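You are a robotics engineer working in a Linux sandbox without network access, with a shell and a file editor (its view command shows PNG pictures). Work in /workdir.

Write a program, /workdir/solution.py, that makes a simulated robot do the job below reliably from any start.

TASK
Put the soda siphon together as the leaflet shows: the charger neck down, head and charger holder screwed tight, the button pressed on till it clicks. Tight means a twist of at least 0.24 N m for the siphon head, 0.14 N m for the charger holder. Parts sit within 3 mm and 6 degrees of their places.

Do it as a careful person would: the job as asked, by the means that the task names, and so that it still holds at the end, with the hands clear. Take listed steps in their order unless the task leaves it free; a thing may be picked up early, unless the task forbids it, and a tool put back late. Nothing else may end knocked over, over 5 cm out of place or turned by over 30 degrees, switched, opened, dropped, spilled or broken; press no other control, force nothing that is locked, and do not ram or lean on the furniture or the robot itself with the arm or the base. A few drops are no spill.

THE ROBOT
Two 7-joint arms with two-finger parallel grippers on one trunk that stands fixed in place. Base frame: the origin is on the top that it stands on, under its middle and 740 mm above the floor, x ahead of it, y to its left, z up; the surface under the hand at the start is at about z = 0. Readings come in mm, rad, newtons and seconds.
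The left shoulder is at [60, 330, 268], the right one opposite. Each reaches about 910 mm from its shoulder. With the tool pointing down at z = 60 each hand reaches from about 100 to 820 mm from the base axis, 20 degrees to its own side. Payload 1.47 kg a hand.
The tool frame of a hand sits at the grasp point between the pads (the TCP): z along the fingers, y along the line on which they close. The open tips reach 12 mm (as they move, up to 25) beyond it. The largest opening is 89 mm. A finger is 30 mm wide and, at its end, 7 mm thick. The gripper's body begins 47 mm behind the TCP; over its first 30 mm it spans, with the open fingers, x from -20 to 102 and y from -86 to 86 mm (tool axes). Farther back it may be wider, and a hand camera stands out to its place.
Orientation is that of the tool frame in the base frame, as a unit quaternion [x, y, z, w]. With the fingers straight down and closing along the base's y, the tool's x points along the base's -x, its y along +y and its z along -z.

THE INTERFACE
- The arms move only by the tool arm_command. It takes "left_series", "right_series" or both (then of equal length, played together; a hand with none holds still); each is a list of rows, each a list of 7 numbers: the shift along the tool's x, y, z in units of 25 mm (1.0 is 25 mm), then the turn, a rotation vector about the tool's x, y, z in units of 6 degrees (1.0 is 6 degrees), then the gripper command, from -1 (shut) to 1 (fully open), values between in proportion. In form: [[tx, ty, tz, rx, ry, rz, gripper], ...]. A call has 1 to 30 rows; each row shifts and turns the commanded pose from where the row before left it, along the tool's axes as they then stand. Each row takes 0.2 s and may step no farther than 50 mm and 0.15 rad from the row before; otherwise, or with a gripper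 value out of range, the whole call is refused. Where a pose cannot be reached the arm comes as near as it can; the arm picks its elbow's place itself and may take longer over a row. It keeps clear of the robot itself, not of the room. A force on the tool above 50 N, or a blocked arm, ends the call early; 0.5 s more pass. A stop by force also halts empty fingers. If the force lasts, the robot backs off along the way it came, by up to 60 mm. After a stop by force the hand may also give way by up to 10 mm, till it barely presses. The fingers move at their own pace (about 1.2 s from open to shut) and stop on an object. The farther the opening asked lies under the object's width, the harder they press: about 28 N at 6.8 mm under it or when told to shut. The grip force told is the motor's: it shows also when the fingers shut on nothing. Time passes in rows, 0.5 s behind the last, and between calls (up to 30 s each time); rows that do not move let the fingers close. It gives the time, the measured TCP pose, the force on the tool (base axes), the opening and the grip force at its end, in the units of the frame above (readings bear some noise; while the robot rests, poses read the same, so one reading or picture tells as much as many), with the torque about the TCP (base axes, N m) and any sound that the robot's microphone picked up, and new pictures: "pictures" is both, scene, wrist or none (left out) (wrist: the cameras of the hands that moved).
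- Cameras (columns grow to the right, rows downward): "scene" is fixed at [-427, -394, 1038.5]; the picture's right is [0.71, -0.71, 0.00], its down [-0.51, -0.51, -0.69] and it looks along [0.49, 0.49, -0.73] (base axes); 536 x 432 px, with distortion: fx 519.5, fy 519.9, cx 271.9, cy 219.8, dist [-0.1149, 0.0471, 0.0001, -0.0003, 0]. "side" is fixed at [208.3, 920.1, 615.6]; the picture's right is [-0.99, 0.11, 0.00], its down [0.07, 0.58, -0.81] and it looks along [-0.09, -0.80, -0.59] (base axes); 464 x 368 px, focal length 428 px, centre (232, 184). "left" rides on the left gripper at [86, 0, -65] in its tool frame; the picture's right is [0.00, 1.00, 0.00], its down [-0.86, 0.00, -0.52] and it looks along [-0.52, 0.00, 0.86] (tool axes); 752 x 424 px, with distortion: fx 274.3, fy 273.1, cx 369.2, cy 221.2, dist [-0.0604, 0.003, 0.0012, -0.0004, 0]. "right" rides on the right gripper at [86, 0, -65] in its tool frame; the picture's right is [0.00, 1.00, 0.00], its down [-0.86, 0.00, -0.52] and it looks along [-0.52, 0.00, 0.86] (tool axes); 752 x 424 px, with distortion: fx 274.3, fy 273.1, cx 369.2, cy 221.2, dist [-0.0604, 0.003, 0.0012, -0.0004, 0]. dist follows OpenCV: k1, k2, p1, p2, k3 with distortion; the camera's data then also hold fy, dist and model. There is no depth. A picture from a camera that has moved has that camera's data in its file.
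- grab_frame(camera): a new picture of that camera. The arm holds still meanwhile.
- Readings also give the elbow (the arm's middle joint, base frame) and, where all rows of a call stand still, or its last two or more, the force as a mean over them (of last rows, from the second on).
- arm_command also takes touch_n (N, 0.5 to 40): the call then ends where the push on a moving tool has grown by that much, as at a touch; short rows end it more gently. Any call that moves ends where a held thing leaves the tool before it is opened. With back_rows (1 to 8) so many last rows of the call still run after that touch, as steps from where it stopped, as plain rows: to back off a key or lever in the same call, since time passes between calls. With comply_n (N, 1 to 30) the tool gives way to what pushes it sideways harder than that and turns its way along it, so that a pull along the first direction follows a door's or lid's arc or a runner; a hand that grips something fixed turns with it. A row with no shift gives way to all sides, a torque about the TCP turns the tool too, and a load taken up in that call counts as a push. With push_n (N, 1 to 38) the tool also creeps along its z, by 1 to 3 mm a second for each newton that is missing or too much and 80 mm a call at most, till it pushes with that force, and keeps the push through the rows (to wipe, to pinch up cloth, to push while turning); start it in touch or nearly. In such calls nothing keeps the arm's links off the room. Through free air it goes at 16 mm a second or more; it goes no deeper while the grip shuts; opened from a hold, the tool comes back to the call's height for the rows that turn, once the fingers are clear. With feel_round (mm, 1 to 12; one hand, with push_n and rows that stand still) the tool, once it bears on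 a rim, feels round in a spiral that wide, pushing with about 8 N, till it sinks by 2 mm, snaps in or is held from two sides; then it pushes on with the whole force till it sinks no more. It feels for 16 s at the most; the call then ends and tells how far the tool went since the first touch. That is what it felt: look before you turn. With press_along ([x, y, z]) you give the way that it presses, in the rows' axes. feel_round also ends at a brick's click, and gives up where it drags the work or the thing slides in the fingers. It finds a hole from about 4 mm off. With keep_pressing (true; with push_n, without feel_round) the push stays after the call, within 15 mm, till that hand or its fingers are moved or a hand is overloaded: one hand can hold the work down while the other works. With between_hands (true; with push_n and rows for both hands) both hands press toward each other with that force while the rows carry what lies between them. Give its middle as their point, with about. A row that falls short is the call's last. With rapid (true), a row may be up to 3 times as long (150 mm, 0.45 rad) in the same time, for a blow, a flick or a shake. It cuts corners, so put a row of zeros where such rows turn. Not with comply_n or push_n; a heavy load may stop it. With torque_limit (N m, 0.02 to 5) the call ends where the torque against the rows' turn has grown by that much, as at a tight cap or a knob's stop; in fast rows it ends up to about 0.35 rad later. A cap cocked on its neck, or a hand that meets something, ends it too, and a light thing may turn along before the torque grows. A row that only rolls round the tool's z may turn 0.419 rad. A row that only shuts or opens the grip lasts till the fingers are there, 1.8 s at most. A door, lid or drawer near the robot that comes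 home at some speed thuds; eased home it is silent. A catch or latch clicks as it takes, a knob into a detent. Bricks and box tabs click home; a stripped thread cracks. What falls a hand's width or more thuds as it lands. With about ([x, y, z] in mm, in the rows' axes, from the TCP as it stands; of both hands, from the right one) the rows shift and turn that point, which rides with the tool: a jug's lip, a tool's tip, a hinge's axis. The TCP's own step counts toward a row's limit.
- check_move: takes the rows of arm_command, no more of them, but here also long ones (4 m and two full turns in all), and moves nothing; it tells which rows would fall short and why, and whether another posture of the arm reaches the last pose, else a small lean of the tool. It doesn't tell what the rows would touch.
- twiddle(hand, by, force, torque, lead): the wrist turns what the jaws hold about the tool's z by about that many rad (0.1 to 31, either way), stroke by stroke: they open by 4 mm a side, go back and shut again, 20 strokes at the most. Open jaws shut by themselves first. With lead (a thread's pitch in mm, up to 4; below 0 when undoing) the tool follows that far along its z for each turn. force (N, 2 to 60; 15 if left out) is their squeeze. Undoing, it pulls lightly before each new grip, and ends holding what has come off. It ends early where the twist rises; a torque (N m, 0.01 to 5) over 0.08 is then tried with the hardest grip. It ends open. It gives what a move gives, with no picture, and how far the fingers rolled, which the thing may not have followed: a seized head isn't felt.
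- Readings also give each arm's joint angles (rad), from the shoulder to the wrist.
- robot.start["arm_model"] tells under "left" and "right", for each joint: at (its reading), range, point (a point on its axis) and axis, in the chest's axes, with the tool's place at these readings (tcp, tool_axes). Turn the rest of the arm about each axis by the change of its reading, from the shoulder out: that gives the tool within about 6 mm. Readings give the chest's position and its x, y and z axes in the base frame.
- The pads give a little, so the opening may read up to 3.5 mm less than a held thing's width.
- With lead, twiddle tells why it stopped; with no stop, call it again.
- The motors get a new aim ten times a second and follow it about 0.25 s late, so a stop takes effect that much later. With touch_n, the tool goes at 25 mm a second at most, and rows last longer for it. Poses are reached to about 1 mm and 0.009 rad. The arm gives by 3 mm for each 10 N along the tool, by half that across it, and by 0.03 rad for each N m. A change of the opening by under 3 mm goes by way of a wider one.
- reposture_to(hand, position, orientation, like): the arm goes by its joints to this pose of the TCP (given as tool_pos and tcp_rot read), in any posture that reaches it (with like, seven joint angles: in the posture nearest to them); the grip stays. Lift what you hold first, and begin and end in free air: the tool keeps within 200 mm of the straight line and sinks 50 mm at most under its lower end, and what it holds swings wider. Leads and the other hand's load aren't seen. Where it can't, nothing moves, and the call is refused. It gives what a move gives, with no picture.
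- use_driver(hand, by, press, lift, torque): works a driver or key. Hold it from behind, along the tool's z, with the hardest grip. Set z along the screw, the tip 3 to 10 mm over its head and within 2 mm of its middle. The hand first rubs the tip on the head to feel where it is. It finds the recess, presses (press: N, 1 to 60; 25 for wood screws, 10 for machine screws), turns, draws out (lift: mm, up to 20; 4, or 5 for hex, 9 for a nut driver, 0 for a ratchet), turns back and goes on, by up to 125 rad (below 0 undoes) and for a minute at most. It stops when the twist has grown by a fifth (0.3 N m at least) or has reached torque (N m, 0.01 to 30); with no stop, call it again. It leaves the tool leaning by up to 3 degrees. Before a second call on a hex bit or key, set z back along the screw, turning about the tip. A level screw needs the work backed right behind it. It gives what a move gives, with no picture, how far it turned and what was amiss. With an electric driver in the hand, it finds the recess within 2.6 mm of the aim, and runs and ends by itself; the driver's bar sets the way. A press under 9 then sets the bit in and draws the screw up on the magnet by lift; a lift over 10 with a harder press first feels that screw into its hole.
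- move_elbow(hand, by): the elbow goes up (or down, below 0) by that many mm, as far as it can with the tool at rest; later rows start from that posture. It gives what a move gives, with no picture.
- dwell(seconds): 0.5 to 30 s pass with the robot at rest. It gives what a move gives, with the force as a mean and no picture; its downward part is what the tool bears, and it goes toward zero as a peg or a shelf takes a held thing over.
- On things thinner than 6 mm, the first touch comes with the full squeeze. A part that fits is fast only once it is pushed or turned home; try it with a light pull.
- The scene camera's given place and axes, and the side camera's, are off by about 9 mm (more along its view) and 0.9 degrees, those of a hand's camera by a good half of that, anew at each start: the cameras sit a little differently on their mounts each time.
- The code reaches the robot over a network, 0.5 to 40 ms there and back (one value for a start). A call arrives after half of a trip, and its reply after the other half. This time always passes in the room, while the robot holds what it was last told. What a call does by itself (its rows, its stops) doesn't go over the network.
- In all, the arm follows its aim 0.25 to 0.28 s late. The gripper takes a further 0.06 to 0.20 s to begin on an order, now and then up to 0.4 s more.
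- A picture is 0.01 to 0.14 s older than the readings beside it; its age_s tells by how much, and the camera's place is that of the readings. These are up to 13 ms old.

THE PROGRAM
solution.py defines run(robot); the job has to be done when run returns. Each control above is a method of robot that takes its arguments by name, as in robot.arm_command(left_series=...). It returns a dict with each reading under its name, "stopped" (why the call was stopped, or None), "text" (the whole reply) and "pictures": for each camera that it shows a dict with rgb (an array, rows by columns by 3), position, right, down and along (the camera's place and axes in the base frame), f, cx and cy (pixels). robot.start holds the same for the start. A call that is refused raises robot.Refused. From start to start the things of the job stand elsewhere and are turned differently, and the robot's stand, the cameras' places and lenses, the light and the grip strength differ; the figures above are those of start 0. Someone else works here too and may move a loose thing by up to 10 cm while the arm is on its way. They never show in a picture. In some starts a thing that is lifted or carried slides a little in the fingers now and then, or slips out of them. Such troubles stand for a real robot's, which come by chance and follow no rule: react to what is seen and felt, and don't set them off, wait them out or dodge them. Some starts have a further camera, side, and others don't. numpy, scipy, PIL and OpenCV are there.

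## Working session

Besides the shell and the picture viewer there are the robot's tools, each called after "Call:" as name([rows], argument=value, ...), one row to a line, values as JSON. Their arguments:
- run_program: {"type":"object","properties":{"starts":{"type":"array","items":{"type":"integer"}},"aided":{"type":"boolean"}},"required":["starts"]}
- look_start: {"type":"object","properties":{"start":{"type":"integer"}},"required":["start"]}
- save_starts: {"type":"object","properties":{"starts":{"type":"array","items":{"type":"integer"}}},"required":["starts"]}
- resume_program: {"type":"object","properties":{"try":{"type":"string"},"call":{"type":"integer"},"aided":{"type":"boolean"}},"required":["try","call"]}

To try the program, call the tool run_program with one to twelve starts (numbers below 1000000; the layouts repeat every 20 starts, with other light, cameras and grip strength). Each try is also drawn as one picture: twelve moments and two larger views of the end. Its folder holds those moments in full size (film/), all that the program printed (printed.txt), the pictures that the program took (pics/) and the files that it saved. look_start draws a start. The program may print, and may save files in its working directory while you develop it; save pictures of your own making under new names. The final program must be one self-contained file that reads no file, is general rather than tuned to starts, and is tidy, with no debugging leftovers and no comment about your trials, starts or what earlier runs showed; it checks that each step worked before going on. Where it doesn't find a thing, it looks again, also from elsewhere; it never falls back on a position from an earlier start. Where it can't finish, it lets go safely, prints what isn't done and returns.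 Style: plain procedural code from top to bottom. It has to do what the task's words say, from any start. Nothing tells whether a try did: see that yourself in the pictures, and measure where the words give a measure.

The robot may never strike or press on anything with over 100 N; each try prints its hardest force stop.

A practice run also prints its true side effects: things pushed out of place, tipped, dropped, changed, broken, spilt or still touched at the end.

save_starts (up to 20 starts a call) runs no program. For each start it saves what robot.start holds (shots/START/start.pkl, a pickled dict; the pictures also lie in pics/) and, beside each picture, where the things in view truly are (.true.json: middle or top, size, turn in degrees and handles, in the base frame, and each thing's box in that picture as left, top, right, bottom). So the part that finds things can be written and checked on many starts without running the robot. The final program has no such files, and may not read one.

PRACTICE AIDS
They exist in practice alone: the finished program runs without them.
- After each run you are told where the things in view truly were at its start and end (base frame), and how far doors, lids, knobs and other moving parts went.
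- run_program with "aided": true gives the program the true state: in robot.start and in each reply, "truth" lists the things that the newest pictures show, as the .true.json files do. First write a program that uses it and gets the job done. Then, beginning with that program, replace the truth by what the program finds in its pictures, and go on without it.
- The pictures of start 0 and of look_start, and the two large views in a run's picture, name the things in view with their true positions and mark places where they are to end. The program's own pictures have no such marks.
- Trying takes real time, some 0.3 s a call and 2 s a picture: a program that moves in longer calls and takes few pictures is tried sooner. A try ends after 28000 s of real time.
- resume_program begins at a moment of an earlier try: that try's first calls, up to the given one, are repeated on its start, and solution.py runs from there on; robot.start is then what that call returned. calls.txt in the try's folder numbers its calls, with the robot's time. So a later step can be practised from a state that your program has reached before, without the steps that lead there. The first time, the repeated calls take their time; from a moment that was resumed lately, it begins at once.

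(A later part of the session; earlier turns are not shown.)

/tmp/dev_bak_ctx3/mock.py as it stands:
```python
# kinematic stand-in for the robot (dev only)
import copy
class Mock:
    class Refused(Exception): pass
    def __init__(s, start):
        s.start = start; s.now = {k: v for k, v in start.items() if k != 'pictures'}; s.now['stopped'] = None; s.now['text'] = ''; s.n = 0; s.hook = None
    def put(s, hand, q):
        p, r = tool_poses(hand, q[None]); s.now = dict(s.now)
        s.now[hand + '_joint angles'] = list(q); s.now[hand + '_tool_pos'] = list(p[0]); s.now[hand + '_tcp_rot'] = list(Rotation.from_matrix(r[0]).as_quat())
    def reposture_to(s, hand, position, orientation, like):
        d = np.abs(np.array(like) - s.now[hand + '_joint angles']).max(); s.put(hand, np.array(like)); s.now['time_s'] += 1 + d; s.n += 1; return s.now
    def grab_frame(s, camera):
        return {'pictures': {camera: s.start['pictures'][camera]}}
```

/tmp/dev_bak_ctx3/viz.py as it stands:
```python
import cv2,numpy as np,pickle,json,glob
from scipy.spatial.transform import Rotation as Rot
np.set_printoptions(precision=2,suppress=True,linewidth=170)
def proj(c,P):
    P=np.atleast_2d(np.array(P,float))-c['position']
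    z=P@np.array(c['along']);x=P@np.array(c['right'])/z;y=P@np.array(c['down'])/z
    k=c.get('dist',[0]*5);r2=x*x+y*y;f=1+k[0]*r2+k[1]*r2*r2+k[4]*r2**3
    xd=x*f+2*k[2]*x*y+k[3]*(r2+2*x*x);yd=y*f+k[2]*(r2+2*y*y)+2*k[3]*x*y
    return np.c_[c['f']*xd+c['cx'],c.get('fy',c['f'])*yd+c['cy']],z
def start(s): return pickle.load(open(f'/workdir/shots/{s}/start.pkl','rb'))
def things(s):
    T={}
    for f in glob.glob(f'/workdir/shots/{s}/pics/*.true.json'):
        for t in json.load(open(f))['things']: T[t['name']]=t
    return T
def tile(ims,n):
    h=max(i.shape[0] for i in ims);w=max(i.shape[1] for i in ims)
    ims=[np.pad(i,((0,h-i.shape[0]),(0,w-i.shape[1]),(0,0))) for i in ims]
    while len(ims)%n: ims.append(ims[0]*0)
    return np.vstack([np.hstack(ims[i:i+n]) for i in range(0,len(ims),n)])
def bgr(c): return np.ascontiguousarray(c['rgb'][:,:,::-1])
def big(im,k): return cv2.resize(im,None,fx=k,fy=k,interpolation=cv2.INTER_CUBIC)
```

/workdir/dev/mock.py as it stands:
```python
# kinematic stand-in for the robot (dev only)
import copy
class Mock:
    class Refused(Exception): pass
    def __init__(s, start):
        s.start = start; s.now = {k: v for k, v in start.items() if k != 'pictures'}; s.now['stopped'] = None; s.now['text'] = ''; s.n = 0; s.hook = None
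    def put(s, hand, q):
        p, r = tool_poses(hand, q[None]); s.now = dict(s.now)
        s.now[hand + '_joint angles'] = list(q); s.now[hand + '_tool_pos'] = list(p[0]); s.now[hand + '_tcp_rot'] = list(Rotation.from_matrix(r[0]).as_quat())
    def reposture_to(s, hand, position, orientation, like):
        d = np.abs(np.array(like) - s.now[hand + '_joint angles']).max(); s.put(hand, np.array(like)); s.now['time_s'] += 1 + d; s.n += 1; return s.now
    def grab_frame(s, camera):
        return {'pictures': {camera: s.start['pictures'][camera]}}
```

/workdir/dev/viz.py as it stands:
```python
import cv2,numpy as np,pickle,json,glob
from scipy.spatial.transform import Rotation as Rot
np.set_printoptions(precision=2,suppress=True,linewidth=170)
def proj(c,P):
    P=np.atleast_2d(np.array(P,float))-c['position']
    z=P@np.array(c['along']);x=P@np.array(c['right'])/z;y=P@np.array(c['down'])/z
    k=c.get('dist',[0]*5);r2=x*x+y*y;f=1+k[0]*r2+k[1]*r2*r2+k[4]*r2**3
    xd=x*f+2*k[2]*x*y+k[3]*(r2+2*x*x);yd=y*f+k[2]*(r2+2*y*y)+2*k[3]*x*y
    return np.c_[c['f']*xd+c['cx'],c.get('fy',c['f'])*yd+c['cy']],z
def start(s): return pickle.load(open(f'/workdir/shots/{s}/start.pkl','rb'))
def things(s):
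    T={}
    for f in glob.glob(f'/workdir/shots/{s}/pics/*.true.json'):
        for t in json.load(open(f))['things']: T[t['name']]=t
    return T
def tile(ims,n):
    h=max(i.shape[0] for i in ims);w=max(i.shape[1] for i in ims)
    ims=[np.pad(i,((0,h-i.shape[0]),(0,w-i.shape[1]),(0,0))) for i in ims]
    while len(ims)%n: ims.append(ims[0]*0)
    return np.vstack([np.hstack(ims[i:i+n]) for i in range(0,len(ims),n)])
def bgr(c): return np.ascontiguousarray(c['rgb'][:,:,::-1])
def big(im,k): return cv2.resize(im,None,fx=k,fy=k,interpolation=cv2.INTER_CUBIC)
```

```bash
cd /workdir; cat dev/p1_arm.py
```

```text
"""Assemble the soda siphon: level tube, riser tube, gasket, head, button, charger, charger holder.

Units are mm, rad and newtons, in the base frame unless a name says otherwise.
"""
import math

import cv2
import numpy as np
from scipy import ndimage
from scipy.optimize import least_squares
from scipy.spatial import cKDTree
from scipy.spatial.transform import Rotation

HANDS = ('left', 'right')
UP = np.array([0.0, 0.0, 1.0])

state = {}   # the robot, its newest readings, what each hand holds, the hand cameras' mounts
world = {}   # name of a loose thing -> its pose, as last seen or set down
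stack = {}   # name of a part that sits on the bottle -> its pose in the bottle's frame


class Trouble(Exception):
    """A step did not work, but may be tried again."""


class Stuck(Exception):
    """The job cannot go on."""


# ---------------------------------------------------------------- small geometry

def yaw_of(rot):
    return math.atan2(rot[1, 0], rot[0, 0])


def tilt_of(rot):
    return math.acos(np.clip(rot[2, 2], -1, 1))


def unit(v):
    return v / np.linalg.norm(v, axis=-1, keepdims=True)


def turn_by(vector):
    return Rotation.from_rotvec(vector).as_matrix()


def turn_of(rot):
    return Rotation.from_matrix(rot).as_rotvec()


def heading(angle):
    return np.array([math.cos(angle), math.sin(angle), 0.0])


def tool_down(yaw, lean=0.0):
    """The tool pointing down, its camera looking toward yaw, its fingers leaning toward yaw."""
    return turn_by(UP * yaw) @ turn_by([0.0, -lean, 0.0]) @ np.diag([-1.0, 1.0, -1.0])


def standing(x, y, z=0.0, yaw=0.0):
    """The pose of an upright thing: the middle of its foot, and its axes."""
    return np.array([x, y, z], float), turn_by(UP * yaw)


def compose(outer, inner):
    return outer[0] + outer[1] @ inner[0], outer[1] @ inner[1]


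def invert(pose):
    return -pose[1].T @ pose[0], pose[1].T


def shifted(pose, by):
    return pose[0] + np.asarray(by, float), pose[1]


# ---------------------------------------------------------------- kinematics

JOINT_POINTS = np.array([[0, 0, 0], [0, 0, 0], [0, 0, 293], [52.5, 0, 293],
                         [-25, 0, 635.5], [-25, 0, 635.5], [-101, 0, 732.5]])
TCP_AT_ZERO = np.array([-101, 0, 882.3])
TOOL_AT_ZERO = np.diag([-1.0, -1.0, 1.0])
JOINT_LOW = np.array([-3.054, -2.024, -3.054, -0.052, -3.054, -1.658, -3.054])
JOINT_HIGH = np.array([3.054, 2.059, 3.054, 3.159, 3.054, 3.106, 3.054])
MIRROR = {'left': -1.0, 'right': 1.0}
WIDEST = 88.7


def shoulder(hand):
    return np.array([60.0, -330.0 * MIRROR[hand], 268.0])


def link_frames(hand, joints):
    """Turn and shift of each link from its place at zero angles, for many postures at once."""
    count = len(joints)
    rot, shift = np.tile(np.eye(3), (count, 1, 1)), np.tile(shoulder(hand), (count, 1))
    rots, shifts = [], []
    for i in range(7):
        angle = joints[:, i] * (MIRROR[hand] if i % 2 == 0 else 1.0)
        a, b = (0, 1) if i % 2 == 0 else (2, 0)
        turn = np.tile(np.eye(3), (count, 1, 1))
        turn[:, a, a] = turn[:, b, b] = np.cos(angle)
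        turn[:, b, a], turn[:, a, b] = np.sin(angle), -np.sin(angle)
        pivot = shift + rot @ JOINT_POINTS[i]
        rot = rot @ turn
        shift = pivot - rot @ JOINT_POINTS[i]
        rots.append(rot)
        shifts.append(shift)
    return np.stack(rots, 1), np.stack(shifts, 1)


def tool_poses(hand, joints):
    rots, shifts = link_frames(hand, joints)
    return shifts[:, 6] + rots[:, 6] @ TCP_AT_ZERO, rots[:, 6] @ TOOL_AT_ZERO


def solve_joints(hand, places, rots, seeds, rounds=22):
    """Postures near the seeds that reach the poses, and which of them do."""
    joints = np.array(seeds, float)
    for _ in range(rounds):
        link_rots, shifts = link_frames(hand, joints)
        tcp = shifts[:, 6] + link_rots[:, 6] @ TCP_AT_ZERO
        left_over = rots @ (link_rots[:, 6] @ TOOL_AT_ZERO).transpose(0, 2, 1)
        miss = np.hstack([(places - tcp) / 300, turn_of(left_over)])
        axes = np.stack([link_rots[:, i, :, 1] if i % 2 else link_rots[:, i, :, 2] * MIRROR[hand]
                         for i in range(7)], 1)
        pivots = shifts + np.einsum('nijk,ik->nij', link_rots, JOINT_POINTS)
        slope = np.concatenate([np.cross(axes, tcp[:, None] - pivots) / 300, axes], 2)
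        normal = slope.transpose(0, 2, 1) @ slope + 1e-3 * np.eye(6)
        step = (slope @ np.linalg.solve(normal, miss[..., None]))[..., 0]
        step /= np.maximum(1, np.abs(step).max(1, keepdims=True) / 0.4)
        joints = np.clip(joints + step, JOINT_LOW + 0.04, JOINT_HIGH - 0.04)
    return joints, np.linalg.norm(miss, axis=1) < 3e-3


def seed_joints(hand, places, rots, swing):
    """Elbow-up postures that face the poses, the elbow swung aside by an angle."""
    wrists = places - 220 * rots[:, :, 2] - shoulder(hand)
    joints = np.tile([0.0, -0.3, 0.0, 2.1, 0.0, 1.3, 0.0], (len(places), 1))
    joints[:, 0] = MIRROR[hand] * np.arctan2(wrists[:, 1], wrists[:, 0]) + swing
    joints[:, 2] = -swing
    rest = tool_poses(hand, joints)[1].transpose(0, 2, 1) @ rots
    joints[:, 6] = MIRROR[hand] * np.arctan2(rest[:, 1, 0] - rest[:, 0, 1], rest[:, 0, 0] + rest[:, 1, 1])
    return np.clip(joints, JOINT_LOW + 0.04, JOINT_HIGH - 0.04)


# ---------------------------------------------------------------- the robot's and the things' bulk

# link, x, y, z, radius: the right arm at zero angles; the left one is its mirror image
ARM_BALLS = np.array([
    [0, 0, 0, -60, 50], [0, 0, 0, 0, 54], [0, 0, 40, 0, 52],
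    [1, 0, 85, 0, 52], [1, 0, 85, 60, 52], [1, 0, 70, 115, 50], [1, 0, 15, 130, 50],
    [2, 0, 0, 190, 50], [2, 25, 0, 245, 50], [2, 52, 0, 293, 52],
    [3, 52, -50, 293, 50], [3, 52, -95, 293, 48], [3, 10, -100, 350, 45], [3, -25, -90, 405, 48],
    [3, -25, -20, 415, 50], [3, -25, 0, 465, 48],
    [4, -25, 0, 510, 46], [4, -25, -50, 555, 36], [4, -25, -80, 600, 38], [4, -25, -65, 636, 44],
    [5, -25, -5, 636, 48], [5, -65, 0, 630, 48], [5, -101, 0, 615, 46], [5, -98, 0, 670, 46]])

# foot, axis, height, radius: the mast between the arms, and the arms' bases
FIXED_CYLINDERS = [
    ([0, 0, 0], UP, 64, 50), ([0, 0, 0], UP, 90, 38), ([-88, 0, 86], UP, 36, 33),
    ([0, 0, 105], unit(np.array([-160.0, 0, 595])), 620, 24), ([-160, 0, 700], UP, 200, 26),
    ([-110, 0, 800], UP, 180, 95)]
for side in (330, -330):
    FIXED_CYLINDERS += [([60, side, 0], UP, 215, 49), ([60, side, 0], UP, 14, 66), ([-8, side, 0], UP, 65, 30)]
BRACKET_FOOT, BRACKET_SIZE = np.array([-7.0, 0.0, 88.0]), (162.0, 54.0, 24.0)
FIXED_BALLS = np.array([[*(np.array(foot) + axis * z), radius * 1.08] for foot, axis, height, radius in FIXED_CYLINDERS if height > 60
                        for z in np.linspace(min(0.7 * radius, height / 2), height - 0.4 * radius, 2 + int(2 * height / radius))])

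# foot, height, radius of the upright cylinders that enclose each part
BULK = {
    'bottle': [((0, 0, 0), 122, 30), ((0, 0, 122), 18, 19)],
    'level tube': [((0, 0, 0), 41, 16)],
    'riser tube': [((0, 0, 0), 120, 6), ((0, 0, 120), 16, 13)],
    'gasket': [((0, 0, 0), 8, 15.5)],
    'head': [((0, 0, 0), 48, 25.5), ((0, 0, 48), 22, 13.5), ((41, 0, 25), 21, 11), ((41, 0, 46), 9, 5), ((61, 0, 26), 13, 8), ((74, 0, 13), 22, 9)],
    'button': [((0, 0, 0), 15, 9.5)],
    'charger': [((0, 0, 0), 64, 9)],
    'holder': [((0, 0, 0), 72, 18)],
    'rack': [((0, 0, 0), 75, 10)],
}
TABLE_SIZE = (850.0, 1300.0)
RACK_SIZE = (220.0, 70.0, 40.0)
LEAFLET_SIZE = (420.0, 198.0, 265.0)
LEAFLET_SLOPE = math.radians(60)


def tip_reach(width):
    """How far the finger tips reach beyond the TCP at an opening; they swing on an arc."""
    return math.sqrt(55.0 ** 2 - (35.5 - (WIDEST - width) / 2) ** 2) - 30.0


def hand_balls(width):
    """x, y, z, radius in the tool frame, from the wrist to the finger tips."""
    half, tip = width / 2, tip_reach(width)
    balls = [[0, 0, -175, 43], [0, 0, -140, 43], [0, 46, -165, 14], [0, -46, -165, 14], [-40, 0, -100, 29],
             [96, 0, -80, 25], [62, 0, -108, 12], [0, 0, -70, 24]]
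    for s in (-1, 1):
        balls += [[0, s * 18, -108, 35], [0, s * 29, -70, 25], [0, s * (43 + 0.37 * width), -40 - 0.31 * width, 13],
                  [0, s * (32 + 0.42 * width), -31 - 0.25 * width, 14], [0, s * (half + 12), tip - 46, 15]]
        balls += [[x, s * (half + 6.5), tip - back, 6.5] for x in (-8.5, 0, 8.5) for back in (32, 23, 14)]
        balls += [[x, s * (half + 3.5), tip - 3.5, 3.5] for x in (-11.5, -4, 4, 11.5)]
    return np.array(balls, float)


def load_balls(name, grip):
    """Balls round a held part; grip is its pose in the tool frame."""
    balls = []
    for foot, height, radius in BULK[name]:
        inset = min(height / 2, 0.7 * radius)
        for z in np.linspace(inset, height - inset, 1 + int(height / max(radius, 8))):
            balls.append([*(grip[0] + grip[1] @ (np.array(foot) + UP * z)), radius])
    return np.array(balls)


def robot_balls(hand, joints, in_tool):
    rots, shifts = link_frames(hand, joints)
    links = ARM_BALLS[:, 0].astype(int)
    arm = np.einsum('nkij,kj->nki', rots[:, links], ARM_BALLS[:, 1:4] * [1, MIRROR[hand], 1]) + shifts[:, links]
    on_last_link = in_tool[:, :3] @ TOOL_AT_ZERO.T + TCP_AT_ZERO
    tool = on_last_link @ rots[:, 6].transpose(0, 2, 1) + shifts[:, 6, None]
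    return np.concatenate([arm, tool], 1), np.concatenate([ARM_BALLS[:, 4], in_tool[:, 3]])


def cylinder_distance(points, foot, axis, height, radius):
    offset = points - np.asarray(foot, float)
    along = offset @ axis
    out = np.sqrt(np.maximum(np.einsum('...i,...i', offset, offset) - along ** 2, 0)) - radius
    over = np.abs(along - height / 2) - height / 2
    return np.hypot(np.maximum(out, 0), np.maximum(over, 0)) + np.minimum(np.maximum(out, over), 0)


def box_distance(local, size):
    out = np.abs(local - UP * size[2] / 2) - np.array(size) / 2
    return np.linalg.norm(np.maximum(out, 0), axis=-1) + np.minimum(out.max(-1), 0)


def pieces_of(name, pose):
    """A thing and, for the bottle, the parts that sit on it by now, each with its pose."""
    return [(name, pose)] + [(part, compose(pose, place)) for part, place in stack.items() if name == 'bottle']


def thing_distance(points, name, pose):
    local = (points - pose[0]) @ pose[1]
    if name == 'leaflet':
        before_face = local[..., 2] * math.cos(LEAFLET_SLOPE) - (local[..., 1] + LEAFLET_SIZE[1] / 2) * math.sin(LEAFLET_SLOPE)
        return np.maximum(box_distance(local, LEAFLET_SIZE), before_face) - 4
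    distance = np.min([cylinder_distance(points, place + rot @ foot, rot[:, 2], height, radius)
                       for piece, (place, rot) in pieces_of(name, pose) for foot, height, radius in BULK[piece]], 0)
    return np.minimum(distance, box_distance(local, RACK_SIZE) - 2) if name == 'rack' else distance


def room_distance(points, skip=()):
    """Distance of points from the things on the table and from the robot's fixed parts."""
    distance = np.min([cylinder_distance(points, *cylinder) for cylinder in FIXED_CYLINDERS], 0)
    distance = np.minimum(distance, box_distance(points - BRACKET_FOOT, BRACKET_SIZE))
    for name, pose in world.items():
        if name not in skip:
            distance = np.minimum(distance, thing_distance(points, name, pose))
    return distance


def wall_distance(points):
    """The wall runs along the table's far edge."""
    centre, axes = state['table']
    return TABLE_SIZE[0] / 2 - 10 - (points - centre) @ axes[:, 0]


def base_distance(points):
    """Distance from the zone round each arm's base that the robot does not let a hand enter."""
    along = np.maximum(np.abs(points[..., 0] - 52) - 22, 0)
    return np.sqrt(along ** 2 + (np.abs(points[..., 1]) - 330) ** 2 + (points[..., 2] - 64) ** 2) - 74


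def on_table(points, margin):
    centre, axes = state['table']
    return (np.abs((points - centre) @ axes)[..., :2] < np.array(TABLE_SIZE) / 2 - margin).all(-1)


def ball_gaps(centres, radii, other_centres, other_radii):
    squares = (np.einsum('nki,nki->nk', centres, centres)[:, :, None] - 2 * centres @ other_centres.transpose(0, 2, 1)
               + np.einsum('nki,nki->nk', other_centres, other_centres)[:, None])
    return (np.sqrt(np.maximum(squares, 0)) - radii[:, None] - other_radii).min((1, 2))


def clearance(hand, joints, width, load=None, near=(), table=True, beside=None):
    """The least gap that each posture leaves to the room, the other arm and the arm itself.

    The things named in near may be all but touched. Without table, so may the table, by fingers and load.
    Beside is the other arm's posture, if not its present one."""
    if len(joints) > 200:
        return np.concatenate([clearance(hand, joints[i:i + 200], width, load, near, table, beside)
                               for i in range(0, len(joints), 200)])
    in_tool = hand_balls(width) if load is None else np.vstack([hand_balls(width), load_balls(*load)])
    centres, radii = robot_balls(hand, joints, in_tool)
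    wrist, flange = 16, len(ARM_BALLS)
    gap = (room_distance(centres[:, 7:], near) - radii[7:]).min(1)
    fingers = slice(flange, flange + len(hand_balls(width)))
    closes = [(thing_distance(centres[:, 7:], name, world[name]) - radii[7:]).min(1) for name in near]
    for close in closes + [(base_distance(centres[:, fingers]) - radii[fingers]).min(1) - 3]:
        gap = np.minimum(gap, np.where(close > -2, close + 18, close))
    heights = centres[:, 7:, 2] - radii[7:] - state['keep above']
    gap = np.minimum(gap, heights[:, :None if table else flange + 1].min(1))
    gap = np.minimum(gap, (wall_distance(centres) - radii).min(1))
    gap = np.minimum(gap, np.hypot(*(centres[:, 20, :2] - shoulder(hand)[:2]).T) - 40)
    gap = np.minimum(gap, ball_gaps(centres[:, wrist:], radii[wrist:], centres[:, :7], radii[:7]) - 4)
    gap = np.minimum(gap, ball_gaps(centres[:, flange + 4:], radii[flange + 4:], centres[:, 7:17], radii[7:17]))
    other = other_hand(hand)
    others, other_radii = robot_balls(other, (joints_of(other) if beside is None else beside)[None], hand_balls(WIDEST))
    return np.minimum(gap, ball_gaps(centres, radii, others, other_radii) - 6)


# ---------------------------------------------------------------- readings and plain moves

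def other_hand(hand):
    return 'right' if hand == 'left' else 'left'


def joints_of(hand):
    return np.array(state['now'][hand + '_joint angles'], float)


def tool_of(hand):
    now = state['now']
    return np.array(now[hand + '_tool_pos'], float), Rotation.from_quat(now[hand + '_tcp_rot']).as_matrix()


def opening_of(hand):
    return state['now'][hand + '_opening']


def grip_value(width):
    return float(np.clip(2 * width / WIDEST - 1, -1, 1))


def rows_to(hand, goal, stride, twist=0.12, start=None):
    """Rows that lead the tool straight to a pose, from where it stands or from another start."""
    place, rot = start or tool_of(hand)
    way, turn = goal[0] - place, turn_of(rot.T @ goal[1])
    count = max(1, math.ceil(np.linalg.norm(way) / stride), math.ceil(np.linalg.norm(turn) / twist))
    rows = []
    for _ in range(count):
        step = np.concatenate([rot.T @ way / count / 25, np.degrees(turn) / count / 6])
        rows.append([*map(float, step), grip_value(state['width'][hand])])
        rot = rot @ turn_by(turn / count)
    return rows


def in_reach(hand, path):
    """Whether the robot itself says that it can follow a path from where the tool stands."""
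    rows = [row for start, goal in zip([None] + path[1:], path[1:]) for row in rows_to(hand, goal, 25.0, 0.5, start)]
    text = state['robot'].check_move(**{hand + '_series': rows[:30]})['text'] if rows else ''
    if 'fall short' in text: log('  check_move:', text[:200])  #DEV
    return 'fall short' not in text


def roll_rows(hand, angle, step):
    count = max(1, math.ceil(abs(angle) / step))
    return [[0.0] * 5 + [math.degrees(angle / count) / 6, grip_value(state['width'][hand])] for _ in range(count)]


def still_rows(hand, count):
    return [[0.0] * 6 + [grip_value(state['width'][hand])] for _ in range(count)]


def take_reply(hand, reply):
    """Note a move's readings and sounds, and whether the hand still has its load. Returns why it was stopped."""
    state['now'] = reply
    state['heard'] += ' '.join(line for line in reply['text'].splitlines() if line.startswith('heard'))
    log_call(hand)  #DEV
    if state['load'][hand] and (opening_of(hand) < 4 or 'left the tool' in (reply['stopped'] or '')):
        name, grip = state['load'][hand]
        state['load'][hand], state['last seen'][name] = None, compose(tool_of(hand), grip)[0]
        raise Trouble(f'the {name} left the fingers')
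    return reply['stopped']


def play(hand, rows, **options):
    """Run rows; returns why they were stopped, or None."""
    for first in range(0, len(rows), 30):
        stopped = take_reply(hand, state['robot'].arm_command(**{hand + '_series': rows[first:first + 30]}, **options))
        if stopped:
            return stopped
    return None


def slide(hand, goal, stride=20.0, within=4.0):
    """Move the tool straight through free air, and once or twice more if it ends too far from the goal."""
    for _ in range(3):
        if play(hand, rows_to(hand, goal, stride) + still_rows(hand, int(within < 1))):
            raise Trouble(f'the {hand} hand was stopped on its way')
        off = np.linalg.norm(tool_of(hand)[0] - goal[0])
        if off < within or off > 12:
            break
    if off > 5:
        raise Trouble(f'the {hand} hand fell short')


def feel_toward(hand, goal, force, stride=4.0):
    """Move the tool straight to a pose, but only till it touches something. Returns whether it did."""
    touched = bool(play(hand, rows_to(hand, goal, stride), touch_n=force))
    if not touched and np.linalg.norm(tool_of(hand)[0] - goal[0]) > 5:
        raise Trouble(f'the {hand} hand fell short')
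    return touched


def set_fingers(hand, width):
    if width != state['width'][hand]:
        state['width'][hand] = width
        play(hand, still_rows(hand, 1))


# ---------------------------------------------------------------- planned moves

# joints 2 to 6 of an arm that is drawn up, loosely and tightly
FOLDS = [(-0.45, 0.0, 1.95, 0.0, 1.65), (-0.9, 0.0, 2.2, 0.0, 1.8)]
JOINT_SWEEP = np.array([1, 1, 1, 1, 0.7, 0.7, 0.35])   # how much room a turn of each joint sweeps


def raised(hand, joints, fold):
    """A posture high over the table that faces the same way."""
    wrist = robot_balls(hand, joints[None], np.zeros((0, 4)))[0][0, 20] - shoulder(hand)
    return np.array([MIRROR[hand] * math.atan2(wrist[1], wrist[0]), *fold, joints[6]])


def passing_postures(hand, start, goal, count, scatter):
    """Postures, by chance, that a route may pass: near its ends, and high up between them."""
    dice = state['dice']
    overs = np.array([[raised(hand, end, fold) for end in (start, goal)] for fold in FOLDS])
    ends = overs[0] + dice.uniform(-0.2, 1.2, (count, 1, 1)) * (overs[1] - overs[0])
    share = dice.uniform(-1, 2, (count, 1))
    postures = (ends[:, 0] + np.clip(share, 0, 1) * (ends[:, 1] - ends[:, 0])
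                + np.maximum(-share, 0) * (start - ends[:, 0]) + np.maximum(share - 1, 0) * (goal - ends[:, 1]))
    postures += scatter * dice.normal(size=(count, 7)) * dice.uniform(0, 1, (count, 1)) * [0.4, 0.3, 0.4, 0.3, 0.3, 0.3, 0.9]
    return np.clip(postures, JOINT_LOW + 0.1, JOINT_HIGH - 0.1)


def nearby_postures(hand, tree, count):
    """Postures, by chance, with the tool a little higher than and aside from where routes of a tree end."""
    dice = state['dice']
    tips = np.array([tree[k][-1] for k in dice.integers(len(tree), size=count)])
    places, rots = tool_poses(hand, tips)
    return solve_joints(hand, places + dice.normal(70 * UP, 70, (count, 3)), rots, tips + dice.normal(0, 0.1, (count, 7)), 4)[0]


def advance(starts, targets, clear):
    """Which share of the way from each start to its target is clear."""
    starts, ways = np.broadcast_arrays(starts, targets - starts)
    counts = 1 + (np.abs(ways * JOINT_SWEEP).max(1) / 0.04).astype(int)
    done, alive = np.zeros(len(ways), int), np.arange(len(ways))
    while len(alive):
        shares = np.minimum((done[alive, None] + np.arange(1, 7)) / counts[alive, None], 1)
        postures = starts[alive, None] + shares[..., None] * ways[alive, None]
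        passed = np.cumprod(clear(postures.reshape(-1, 7)).reshape(shares.shape), 1)
        done[alive] += passed.sum(1)
        alive = alive[passed.all(1) & (done[alive] < counts[alive])]
    return np.minimum(done / counts, 1)


def grow(tree, targets, clear):
    """Add to a tree of routes one toward each target. Returns the new routes, and which of them reach their targets."""
    tips = np.array([route[-1] for route in tree])
    nearest = np.linalg.norm((targets[:, None] - tips) * JOINT_SWEEP, axis=2).argmin(1)
    shares = advance(tips[nearest], targets, clear)
    stops = tips[nearest] + np.where(shares < 1, 0.8 * shares, 1)[:, None] * (targets - tips[nearest])
    routes = [tree[k] + [stop] for k, stop in zip(nearest, stops)]
    tree += [route for route, share in zip(routes, shares) if share > 0]
    return routes, shares == 1


def route_length(route):
    return np.linalg.norm(np.diff(route, axis=0) * JOINT_SWEEP, axis=1).sum()


def shortened(route, clear):
    """A route with its corners cut where that is clear."""
    stops = np.vstack([np.linspace(a, b, 3, endpoint=False) for a, b in zip(route, route[1:])] + [route[-1]])
    kept = [0]
    while kept[-1] < len(stops) - 1:
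        reached = np.flatnonzero(advance(stops[kept[-1]], stops[kept[-1] + 1:], clear) == 1)
        kept.append(kept[-1] + 1 + max(reached, default=0))
    return list(stops[kept])


def find_route(hand, goal, width, load):
    """Postures to pass on the way to a goal posture, or None. Routes are grown from both ends till two meet."""
    ends = np.array([joints_of(hand), goal])
    end_places, end_gaps = tool_poses(hand, ends)[0], clearance(hand, ends, width, load)

    def clear(postures):
        """A route keeps 22 mm clear, but near its ends it need be no clearer than they are."""
        far = np.linalg.norm(tool_poses(hand, postures)[0][:, None] - end_places, axis=2)
        return clearance(hand, postures, width, load) >= np.minimum((end_gaps - 1.5 + 0.12 * far).min(1), 22)

    if end_gaps[1] < 1:
        return None
    if advance(ends[0], ends[1:], clear)[0] == 1:
        return [goal]
    trees = [[ends[0]]], [[ends[1]]]
    for attempt in range(80):
        side = attempt % 2
        targets = [passing_postures(hand, *ends, 16, min(0.7 + 0.1 * attempt, 2.0)), nearby_postures(hand, trees[side], 10)]
        outward = grow(trees[side], np.vstack(targets + state['trail'][hand][-6:] * (attempt < 6)), clear)[0]
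        inward, met = grow(trees[1 - side], np.array([route[-1] for route in outward]), clear)
        if met.any():
            route = min((outward[k] + inward[k][-2::-1] for k in np.flatnonzero(met)), key=route_length)
            return shortened(shortened(route if side else route[::-1], clear)[::-1], clear)[1:]
    return None


def travel(hand, goal):
    """Go by the joints to a posture; returns whether the arm got there."""
    route = find_route(hand, goal, opening_of(hand), state['load'][hand])
    if route is None:
        log('no route', hand, goal)  #DEV
        return False
    last = joints_of(hand)
    for corner in route:
        state['trail'][hand].append(last)
        legs = 1 + int(max(np.abs(corner - last)[:6].max() / 1.0, abs(corner[6] - last[6]) / 2.6))
        for joints in np.linspace(last, corner, legs + 1)[1:]:
            places, rots = tool_poses(hand, joints[None])
            try:
                reply = state['robot'].reposture_to(
                    hand=hand, position=places[0].tolist(),
                    orientation=Rotation.from_matrix(rots[0]).as_quat().tolist(), like=joints.tolist())
            except state['robot'].Refused as refusal:
                log('refused', hand, places[0], joints, refusal)  #DEV
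                return False
            if take_reply(hand, reply):
                return False
            log_posture(hand, joints)  #DEV
        last = corner
    return True


def park_postures(hand):
    """Drawn-up postures that keep off the wall, those turned farthest to the arm's own side first."""
    roll = float(np.clip(joints_of(hand)[6], -2.0, 2.0))
    postures = np.array([[bearing, *fold, roll] for bearing in np.arange(-1.1, 1.0, 0.25) for fold in FOLDS])
    centres, radii = robot_balls(hand, postures * [1, 1, 1, 1, 1, 1, 0], np.array([[0, 0, -80, 125.0]]))
    return postures[(wall_distance(centres) - radii).min(1) > 25]


def park(hand, postures=None):
    for goal in park_postures(hand)[:6] if postures is None else postures:
        if np.abs(joints_of(hand) - goal)[:6].max() < 0.05 or travel(hand, goal):
            return True
    return False


def rate_paths(hand, paths, width, load, near, beside):
    """Rate paths, each a list of tool poses joined by straight moves. The load counts at a path's start only.

    Returns (rating, index, postures), best first, for those that are in reach and clear."""
    swings = (0.0, -0.9, 0.9)
    places = np.array([[pose[0] for pose in path] for path in paths] * len(swings))
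    rots = np.array([[pose[1] for pose in path] for path in paths] * len(swings))
    postures = np.zeros((*places.shape[:2], 7))
    postures[:, -1] = seed_joints(hand, places[:, -1], rots[:, -1], np.repeat(swings, len(paths)))
    gap = np.full(len(places), 30.0)
    alive = np.flatnonzero(np.linalg.norm(places[:, -1] - shoulder(hand), axis=1) < 950)
    for k in reversed(range(places.shape[1])):
        if not len(alive):
            return []
        last = k == places.shape[1] - 1
        seeds = postures[alive, k if last else k + 1]
        postures[alive, k], reached = solve_joints(hand, places[alive, k], rots[alive, k], seeds, 22 if last else 6)
        alive = alive[reached]
        if len(alive):
            gaps = clearance(hand, postures[alive, k], width, None if k else load, near if k else (), False, beside)
            gap[alive] = np.minimum(gap[alive], gaps)
            alive = alive[gap[alive] > 2]
    margin = np.minimum(postures - JOINT_LOW, JOINT_HIGH - postures).min((1, 2))
    stretched, cramped = np.maximum(0.7 - postures[:, :, 3].min(1), 0), postures[:, :, 3].max(1) > 2.94
    rating = (np.minimum(gap, 22) + 40 * np.minimum(margin, 0.35) - 30 * stretched - 6 * cramped
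              - 2.5 * np.abs(postures[:, -1, 2]) - 2.5 * np.abs(postures[:, -1, 4]))
    return [(rating[i], i % len(paths), postures[i]) for i in alive[np.argsort(-rating[alive])]]


def waiting_posture(hand, choice):
    """Where an arm may wait: from 0, far to its own side, to 1, far to the other."""
    postures = park_postures(hand)
    return postures[round(choice * (len(postures) - 1))]


def best_way(hand, paths, width, near, beside, load=None):
    """The best path for a hand while the other arm has the posture beside, leaving out those tried in vain; or None."""
    for rating, i, postures in rate_paths(hand, paths, width, load, near, beside) if paths else ():
        if not any(hand == other and np.abs((postures[0] - tried) * [1, 1, 1, 1, 1, 1, 0.15]).max() < 0.25
                   for other, tried in state['tried']):
            return {'rating': rating, 'hand': hand, 'path': paths[i], 'postures': postures, 'width': width, 'beside': beside}
    return None


def best_of(ways):
    return max(filter(None, ways), key=lambda way: way['rating'], default=None)


def set_out(plan, *arguments):
    """Plan a way and bring its hand to the start of it; plan anew where the arms cannot get there."""
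    for _ in range(8):
        way = plan(*arguments)
        if way is None:
            state['tried'].clear()
            break
        hand, other = way['hand'], other_hand(way['hand'])
        log(plan.__name__, *[a for a in arguments[:1] if isinstance(a, str)], hand, 'rating %.0f' % way['rating'], way['postures'][0], 'tool z', way['path'][-1][1][:, 2])  #DEV
        state['tried'].append((hand, way['postures'][0]))
        if state['load'][hand] is None:
            set_fingers(hand, way['width'])
        if way['beside'] is None or park(other, [way['beside']]) or (park(hand) and park(other, [way['beside']])):
            if travel(hand, way['postures'][0]) and in_reach(hand, way['path']):
                return way
    raise Trouble('the arms found no way there')
```

```bash
cd /workdir; cat > /tmp/t60.py <<'E'
exec(open('/workdir/dev/off.py').read())
for run,ts in (('030_start38',(875,1010)),('030_start30',(660,810))):
    for f in sorted(glob.glob(f'/workdir/runs/{run}/view*.pkl')):
        v=pickle.load(open(f,'rb'))
        if ts[0]<v['t']<ts[1]:
            print(run,v['n'],v['t'],v['name'])
            for t in v['raw truth'] or []:
                if t['name'] in ('siphon head','gasket ring','riser tube','level tube','siphon bottle'): print('    ',{k:t[k] for k in t if k not in ('box',)})
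E
python /tmp/t60.py | cut -c1-260; sed -n 420,440p runs/030_start38/calls.txt
```

```text
030_start38 83 880.4 right
     {'name': 'siphon bottle', 'centre': [334.0, -496.0, 70.0], 'size': [60.0, 60.0, 140.0], 'yaw': -6.0, 'tilt': 0, 'foot_top_z': [0.0, 140.0]}
     {'name': 'level tube', 'centre': [334.0, -497.0, 129.0], 'size': [32.0, 32.0, 41.0], 'yaw': 110.0, 'tilt': 0, 'foot_top_z': [108.0, 149.0]}
     {'name': 'riser tube', 'centre': [333.0, -495.0, 97.0], 'size': [26.0, 26.0, 136.0], 'yaw': -135.0, 'tilt': 0, 'foot_top_z': [29.0, 165.0]}
     {'name': 'gasket ring', 'centre': [333.0, -495.0, 156.0], 'size': [31.0, 31.0, 8.0], 'yaw': 89.0, 'tilt': 180, 'foot_top_z': [152.0, 160.0]}
     {'name': 'siphon head', 'centre': [489.0, -449.0, 226.0], 'size': [106.0, 51.0, 70.0], 'yaw': -80.0, 'tilt': 1, 'foot_top_z': [191.0, 262.0]}
030_start38 84 895.6 right
     {'name': 'siphon bottle', 'centre': [332.0, -497.0, 70.0], 'size': [60.0, 60.0, 140.0], 'yaw': -6.0, 'tilt': 0, 'foot_top_z': [0.0, 140.0]}
     {'name': 'level tube', 'centre': [331.0, -497.0, 129.0], 'size': [32.0, 32.0, 41.0], 'yaw': 109.0, 'tilt': 0, 'foot_top_z': [108.0, 149.0]}
     {'name': 'riser tube', 'centre': [331.0, -498.0, 97.0], 'size': [26.0, 26.0, 136.0], 'yaw': -138.0, 'tilt': 0, 'foot_top_z': [29.0, 165.0]}
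     {'name': 'gasket ring', 'centre': [331.0, -498.0, 156.0], 'size': [31.0, 31.0, 8.0], 'yaw': 79.0, 'tilt': 180, 'foot_top_z': [152.0, 160.0]}
     {'name': 'siphon head', 'centre': [336.0, -524.0, 172.0], 'size': [106.0, 51.0, 70.0], 'yaw': -80.0, 'tilt': 0, 'foot_top_z': [137.0, 207.0]}
030_start38 85 909.8 right
     {'name': 'siphon bottle', 'centre': [332.0, -497.0, 70.0], 'size': [60.0, 60.0, 140.0], 'yaw': -6.0, 'tilt': 0, 'foot_top_z': [0.0, 140.0]}
     {'name': 'level tube', 'centre': [331.0, -497.0, 129.0], 'size': [32.0, 32.0, 41.0], 'yaw': 109.0, 'tilt': 0, 'foot_top_z': [108.0, 149.0]}
     {'name': 'riser tube', 'centre': [331.0, -498.0, 97.0], 'size': [26.0, 26.0, 136.0], 'yaw': -138.0, 'tilt': 0, 'foot_top_z': [29.0, 165.0]}
     {'name': 'gasket ring', 'centre': [331.0, -498.0, 156.0], 'size': [31.0, 31.0, 8.0], 'yaw': 79.0, 'tilt': 180, 'foot_top_z': [152.0, 160.0]}
     {'name': 'siphon head', 'centre': [336.0, -524.0, 172.0], 'size': [106.0, 51.0, 70.0], 'yaw': -80.0, 'tilt': 0, 'foot_top_z': [137.0, 207.0]}
030_start38 86 913.0 right
     {'name': 'siphon bottle', 'centre': [332.0, -497.0, 70.0], 'size': [60.0, 60.0, 140.0], 'yaw': -6.0, 'tilt': 0, 'foot_top_z': [0.0, 140.0]}
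     {'name': 'level tube', 'centre': [331.0, -497.0, 129.0], 'size': [32.0, 32.0, 41.0], 'yaw': 109.0, 'tilt': 0, 'foot_top_z': [108.0, 149.0]}
     {'name': 'riser tube', 'centre': [331.0, -498.0, 97.0], 'size': [26.0, 26.0, 136.0], 'yaw': -138.0, 'tilt': 0, 'foot_top_z': [29.0, 165.0]}
     {'name': 'gasket ring', 'centre': [331.0, -498.0, 156.0], 'size': [31.0, 31.0, 8.0], 'yaw': 79.0, 'tilt': 180, 'foot_top_z': [152.0, 160.0]}
     {'name': 'siphon head', 'centre': [336.0, -524.0, 172.0], 'size': [106.0, 51.0, 70.0], 'yaw': -80.0, 'tilt': 0, 'foot_top_z': [137.0, 207.0]}
030_start38 87 998.5 right
     {'name': 'siphon bottle', 'centre': [349.0, -505.0, 70.0], 'size': [60.0, 60.0, 140.0], 'yaw': 12.0, 'tilt': 0, 'foot_top_z': [0.0, 140.0]}
     {'name': 'level tube', 'centre': [348.0, -506.0, 129.0], 'size': [32.0, 32.0, 41.0], 'yaw': 127.0, 'tilt': 0, 'foot_top_z': [108.0, 149.0]}
     {'name': 'riser tube', 'centre': [348.0, -507.0, 97.0], 'size': [26.0, 26.0, 136.0], 'yaw': -120.0, 'tilt': 0, 'foot_top_z': [29.0, 165.0]}
     {'name': 'gasket ring', 'centre': [349.0, -507.0, 156.0], 'size': [31.0, 31.0, 8.0], 'yaw': 97.0, 'tilt': 180, 'foot_top_z': [152.0, 160.0]}
     {'name': 'siphon head', 'centre': [367.0, -525.0, 172.0], 'size': [106.0, 51.0, 70.0], 'yaw': -48.0, 'tilt': 0, 'foot_top_z': [137.0, 207.0]}
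030_start38 88 1001.7 right
     {'name': 'siphon bottle', 'centre': [349.0, -505.0, 70.0], 'size': [60.0, 60.0, 140.0], 'yaw': 12.0, 'tilt': 0, 'foot_top_z': [0.0, 140.0]}
     {'name': 'level tube', 'centre': [348.0, -506.0, 129.0], 'size': [32.0, 32.0, 41.0], 'yaw': 127.0, 'tilt': 0, 'foot_top_z': [108.0, 149.0]}
     {'name': 'riser tube', 'centre': [348.0, -507.0, 97.0], 'size': [26.0, 26.0, 136.0], 'yaw': -120.0, 'tilt': 0, 'foot_top_z': [29.0, 165.0]}
     {'name': 'gasket ring', 'centre': [349.0, -507.0, 156.0], 'size': [31.0, 31.0, 8.0], 'yaw': 97.0, 'tilt': 180, 'foot_top_z': [152.0, 160.0]}
     {'name': 'siphon head', 'centre': [367.0, -525.0, 172.0], 'size': [106.0, 51.0, 70.0], 'yaw': -48.0, 'tilt': 0, 'foot_top_z': [137.0, 207.0]}
030_start30 57 669.2 left
     {'name': 'siphon bottle', 'centre': [104.0, -96.0, 70.0], 'size': [60.0, 60.0, 140.0], 'yaw': 37.0, 'tilt': 0, 'foot_top_z': [0.0, 140.0]}
     {'name': 'level tube', 'centre': [104.0, -95.0, 129.0], 'size': [32.0, 32.0, 41.0], 'yaw': 11.0, 'tilt': 0, 'foot_top_z': [108.0, 149.0]}
     {'name': 'riser tube', 'centre': [104.0, -96.0, 97.0], 'size': [26.0, 26.0, 136.0], 'yaw': 163.0, 'tilt': 0, 'foot_top_z': [29.0, 165.0]}
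     {'name': 'gasket ring', 'centre': [104.0, -96.0, 156.0], 'size': [31.0, 31.0, 8.0], 'yaw': 178.0, 'tilt': 180, 'foot_top_z': [152.0, 160.0]}
     {'name': 'siphon head', 'centre': [213.0, -150.0, 225.0], 'size': [106.0, 51.0, 70.0], 'yaw': -120.0, 'tilt': 1, 'foot_top_z': [188.0, 261.0]}
030_start30 58 683.5 left
     {'name': 'siphon bottle', 'centre': [103.0, -98.0, 70.0], 'size': [60.0, 60.0, 140.0], 'yaw': 36.0, 'tilt': 0, 'foot_top_z': [0.0, 140.0]}
     {'name': 'level tube', 'centre': [103.0, -99.0, 129.0], 'size': [32.0, 32.0, 41.0], 'yaw': 10.0, 'tilt': 0, 'foot_top_z': [108.0, 149.0]}
     {'name': 'riser tube', 'centre': [102.0, -99.0, 97.0], 'size': [26.0, 26.0, 136.0], 'yaw': 163.0, 'tilt': 0, 'foot_top_z': [29.0, 165.0]}
     {'name': 'gasket ring', 'centre': [102.0, -99.0, 156.0], 'size': [31.0, 31.0, 8.0], 'yaw': 178.0, 'tilt': 180, 'foot_top_z': [152.0, 160.0]}
     {'name': 'siphon head', 'centre': [89.0, -121.0, 172.0], 'size': [106.0, 51.0, 70.0], 'yaw': -120.0, 'tilt': 0, 'foot_top_z': [137.0, 207.0]}
030_start30 59 703.9 right
     {'name': 'siphon bottle', 'centre': [103.0, -98.0, 70.0], 'size': [60.0, 60.0, 140.0], 'yaw': 36.0, 'tilt': 0, 'foot_top_z': [0.0, 140.0]}
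     {'name': 'level tube', 'centre': [103.0, -99.0, 129.0], 'size': [32.0, 32.0, 41.0], 'yaw': 10.0, 'tilt': 0, 'foot_top_z': [108.0, 149.0]}
     {'name': 'riser tube', 'centre': [102.0, -99.0, 97.0], 'size': [26.0, 26.0, 136.0], 'yaw': 163.0, 'tilt': 0, 'foot_top_z': [29.0, 165.0]}
     {'name': 'gasket ring', 'centre': [102.0, -99.0, 156.0], 'size': [31.0, 31.0, 8.0], 'yaw': 178.0, 'tilt': 180, 'foot_top_z': [152.0, 160.0]}
     {'name': 'siphon head', 'centre': [89.0, -121.0, 172.0], 'size': [106.0, 51.0, 70.0], 'yaw': -120.0, 'tilt': 0, 'foot_top_z': [137.0, 207.0]}
030_start30 60 707.1 right
     {'name': 'siphon bottle', 'centre': [103.0, -98.0, 70.0], 'size': [60.0, 60.0, 140.0], 'yaw': 36.0, 'tilt': 0, 'foot_top_z': [0.0, 140.0]}
     {'name': 'level tube', 'centre': [103.0, -99.0, 129.0], 'size': [32.0, 32.0, 41.0], 'yaw': 10.0, 'tilt': 0, 'foot_top_z': [108.0, 149.0]}
     {'name': 'riser tube', 'centre': [102.0, -99.0, 97.0], 'size': [26.0, 26.0, 136.0], 'yaw': 163.0, 'tilt': 0, 'foot_top_z': [29.0, 165.0]}
     {'name': 'gasket ring', 'centre': [102.0, -99.0, 156.0], 'size': [31.0, 31.0, 8.0], 'yaw': 178.0, 'tilt': 180, 'foot_top_z': [152.0, 160.0]}
     {'name': 'siphon head', 'centre': [89.0, -121.0, 172.0], 'size': [106.0, 51.0, 70.0], 'yaw': -120.0, 'tilt': 0, 'foot_top_z': [137.0, 207.0]}
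030_start30 61 797.4 right
     {'name': 'siphon bottle', 'centre': [106.0, -79.0, 70.0], 'size': [60.0, 60.0, 140.0], 'yaw': 15.0, 'tilt': 0, 'foot_top_z': [0.0, 140.0]}
     {'name': 'level tube', 'centre': [105.0, -80.0, 129.0], 'size': [32.0, 32.0, 41.0], 'yaw': -13.0, 'tilt': 0, 'foot_top_z': [108.0, 149.0]}
     {'name': 'riser tube', 'centre': [104.0, -80.0, 97.0], 'size': [26.0, 26.0, 136.0], 'yaw': 139.0, 'tilt': 0, 'foot_top_z': [29.0, 165.0]}
     {'name': 'gasket ring', 'centre': [104.0, -80.0, 156.0], 'size': [31.0, 31.0, 8.0], 'yaw': 155.0, 'tilt': 180, 'foot_top_z': [152.0, 160.0]}
     {'name': 'siphon head', 'centre': [88.0, -101.0, 172.0], 'size': [106.0, 51.0, 70.0], 'yaw': -129.0, 'tilt': 0, 'foot_top_z': [137.0, 207.0]}
030_start30 62 800.6 right
     {'name': 'siphon bottle', 'centre': [106.0, -79.0, 70.0], 'size': [60.0, 60.0, 140.0], 'yaw': 15.0, 'tilt': 0, 'foot_top_z': [0.0, 140.0]}
     {'name': 'level tube', 'centre': [105.0, -80.0, 129.0], 'size': [32.0, 32.0, 41.0], 'yaw': -13.0, 'tilt': 0, 'foot_top_z': [108.0, 149.0]}
     {'name': 'riser tube', 'centre': [104.0, -80.0, 97.0], 'size': [26.0, 26.0, 136.0], 'yaw': 139.0, 'tilt': 0, 'foot_top_z': [29.0, 165.0]}
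     {'name': 'gasket ring', 'centre': [104.0, -80.0, 156.0], 'size': [31.0, 31.0, 8.0], 'yaw': 155.0, 'tilt': 180, 'foot_top_z': [152.0, 160.0]}
     {'name': 'siphon head', 'centre': [88.0, -101.0, 172.0], 'size': [106.0, 51.0, 70.0], 'yaw': -129.0, 'tilt': 0, 'foot_top_z': [137.0, 207.0]}
420 880.4 s reposture_to
421 880.4 s check_move
422 880.4 s grab_frame
423 883.9 s arm_command
424 885.0 s arm_command
425 885.9 s arm_command
426 886.8 s arm_command
427 889.6 s arm_command
428 890.7 s arm_command
429 892.2 s arm_command
430 895.6 s arm_command
431 895.6 s grab_frame
432 897.6 s arm_command
433 900.1 s reposture_to
434 902.4 s reposture_to
435 904.8 s reposture_to
436 904.8 s check_move
437 905.6 s arm_command
438 906.7 s arm_command
439 909.8 s arm_command
440 909.8 s grab_frame
```

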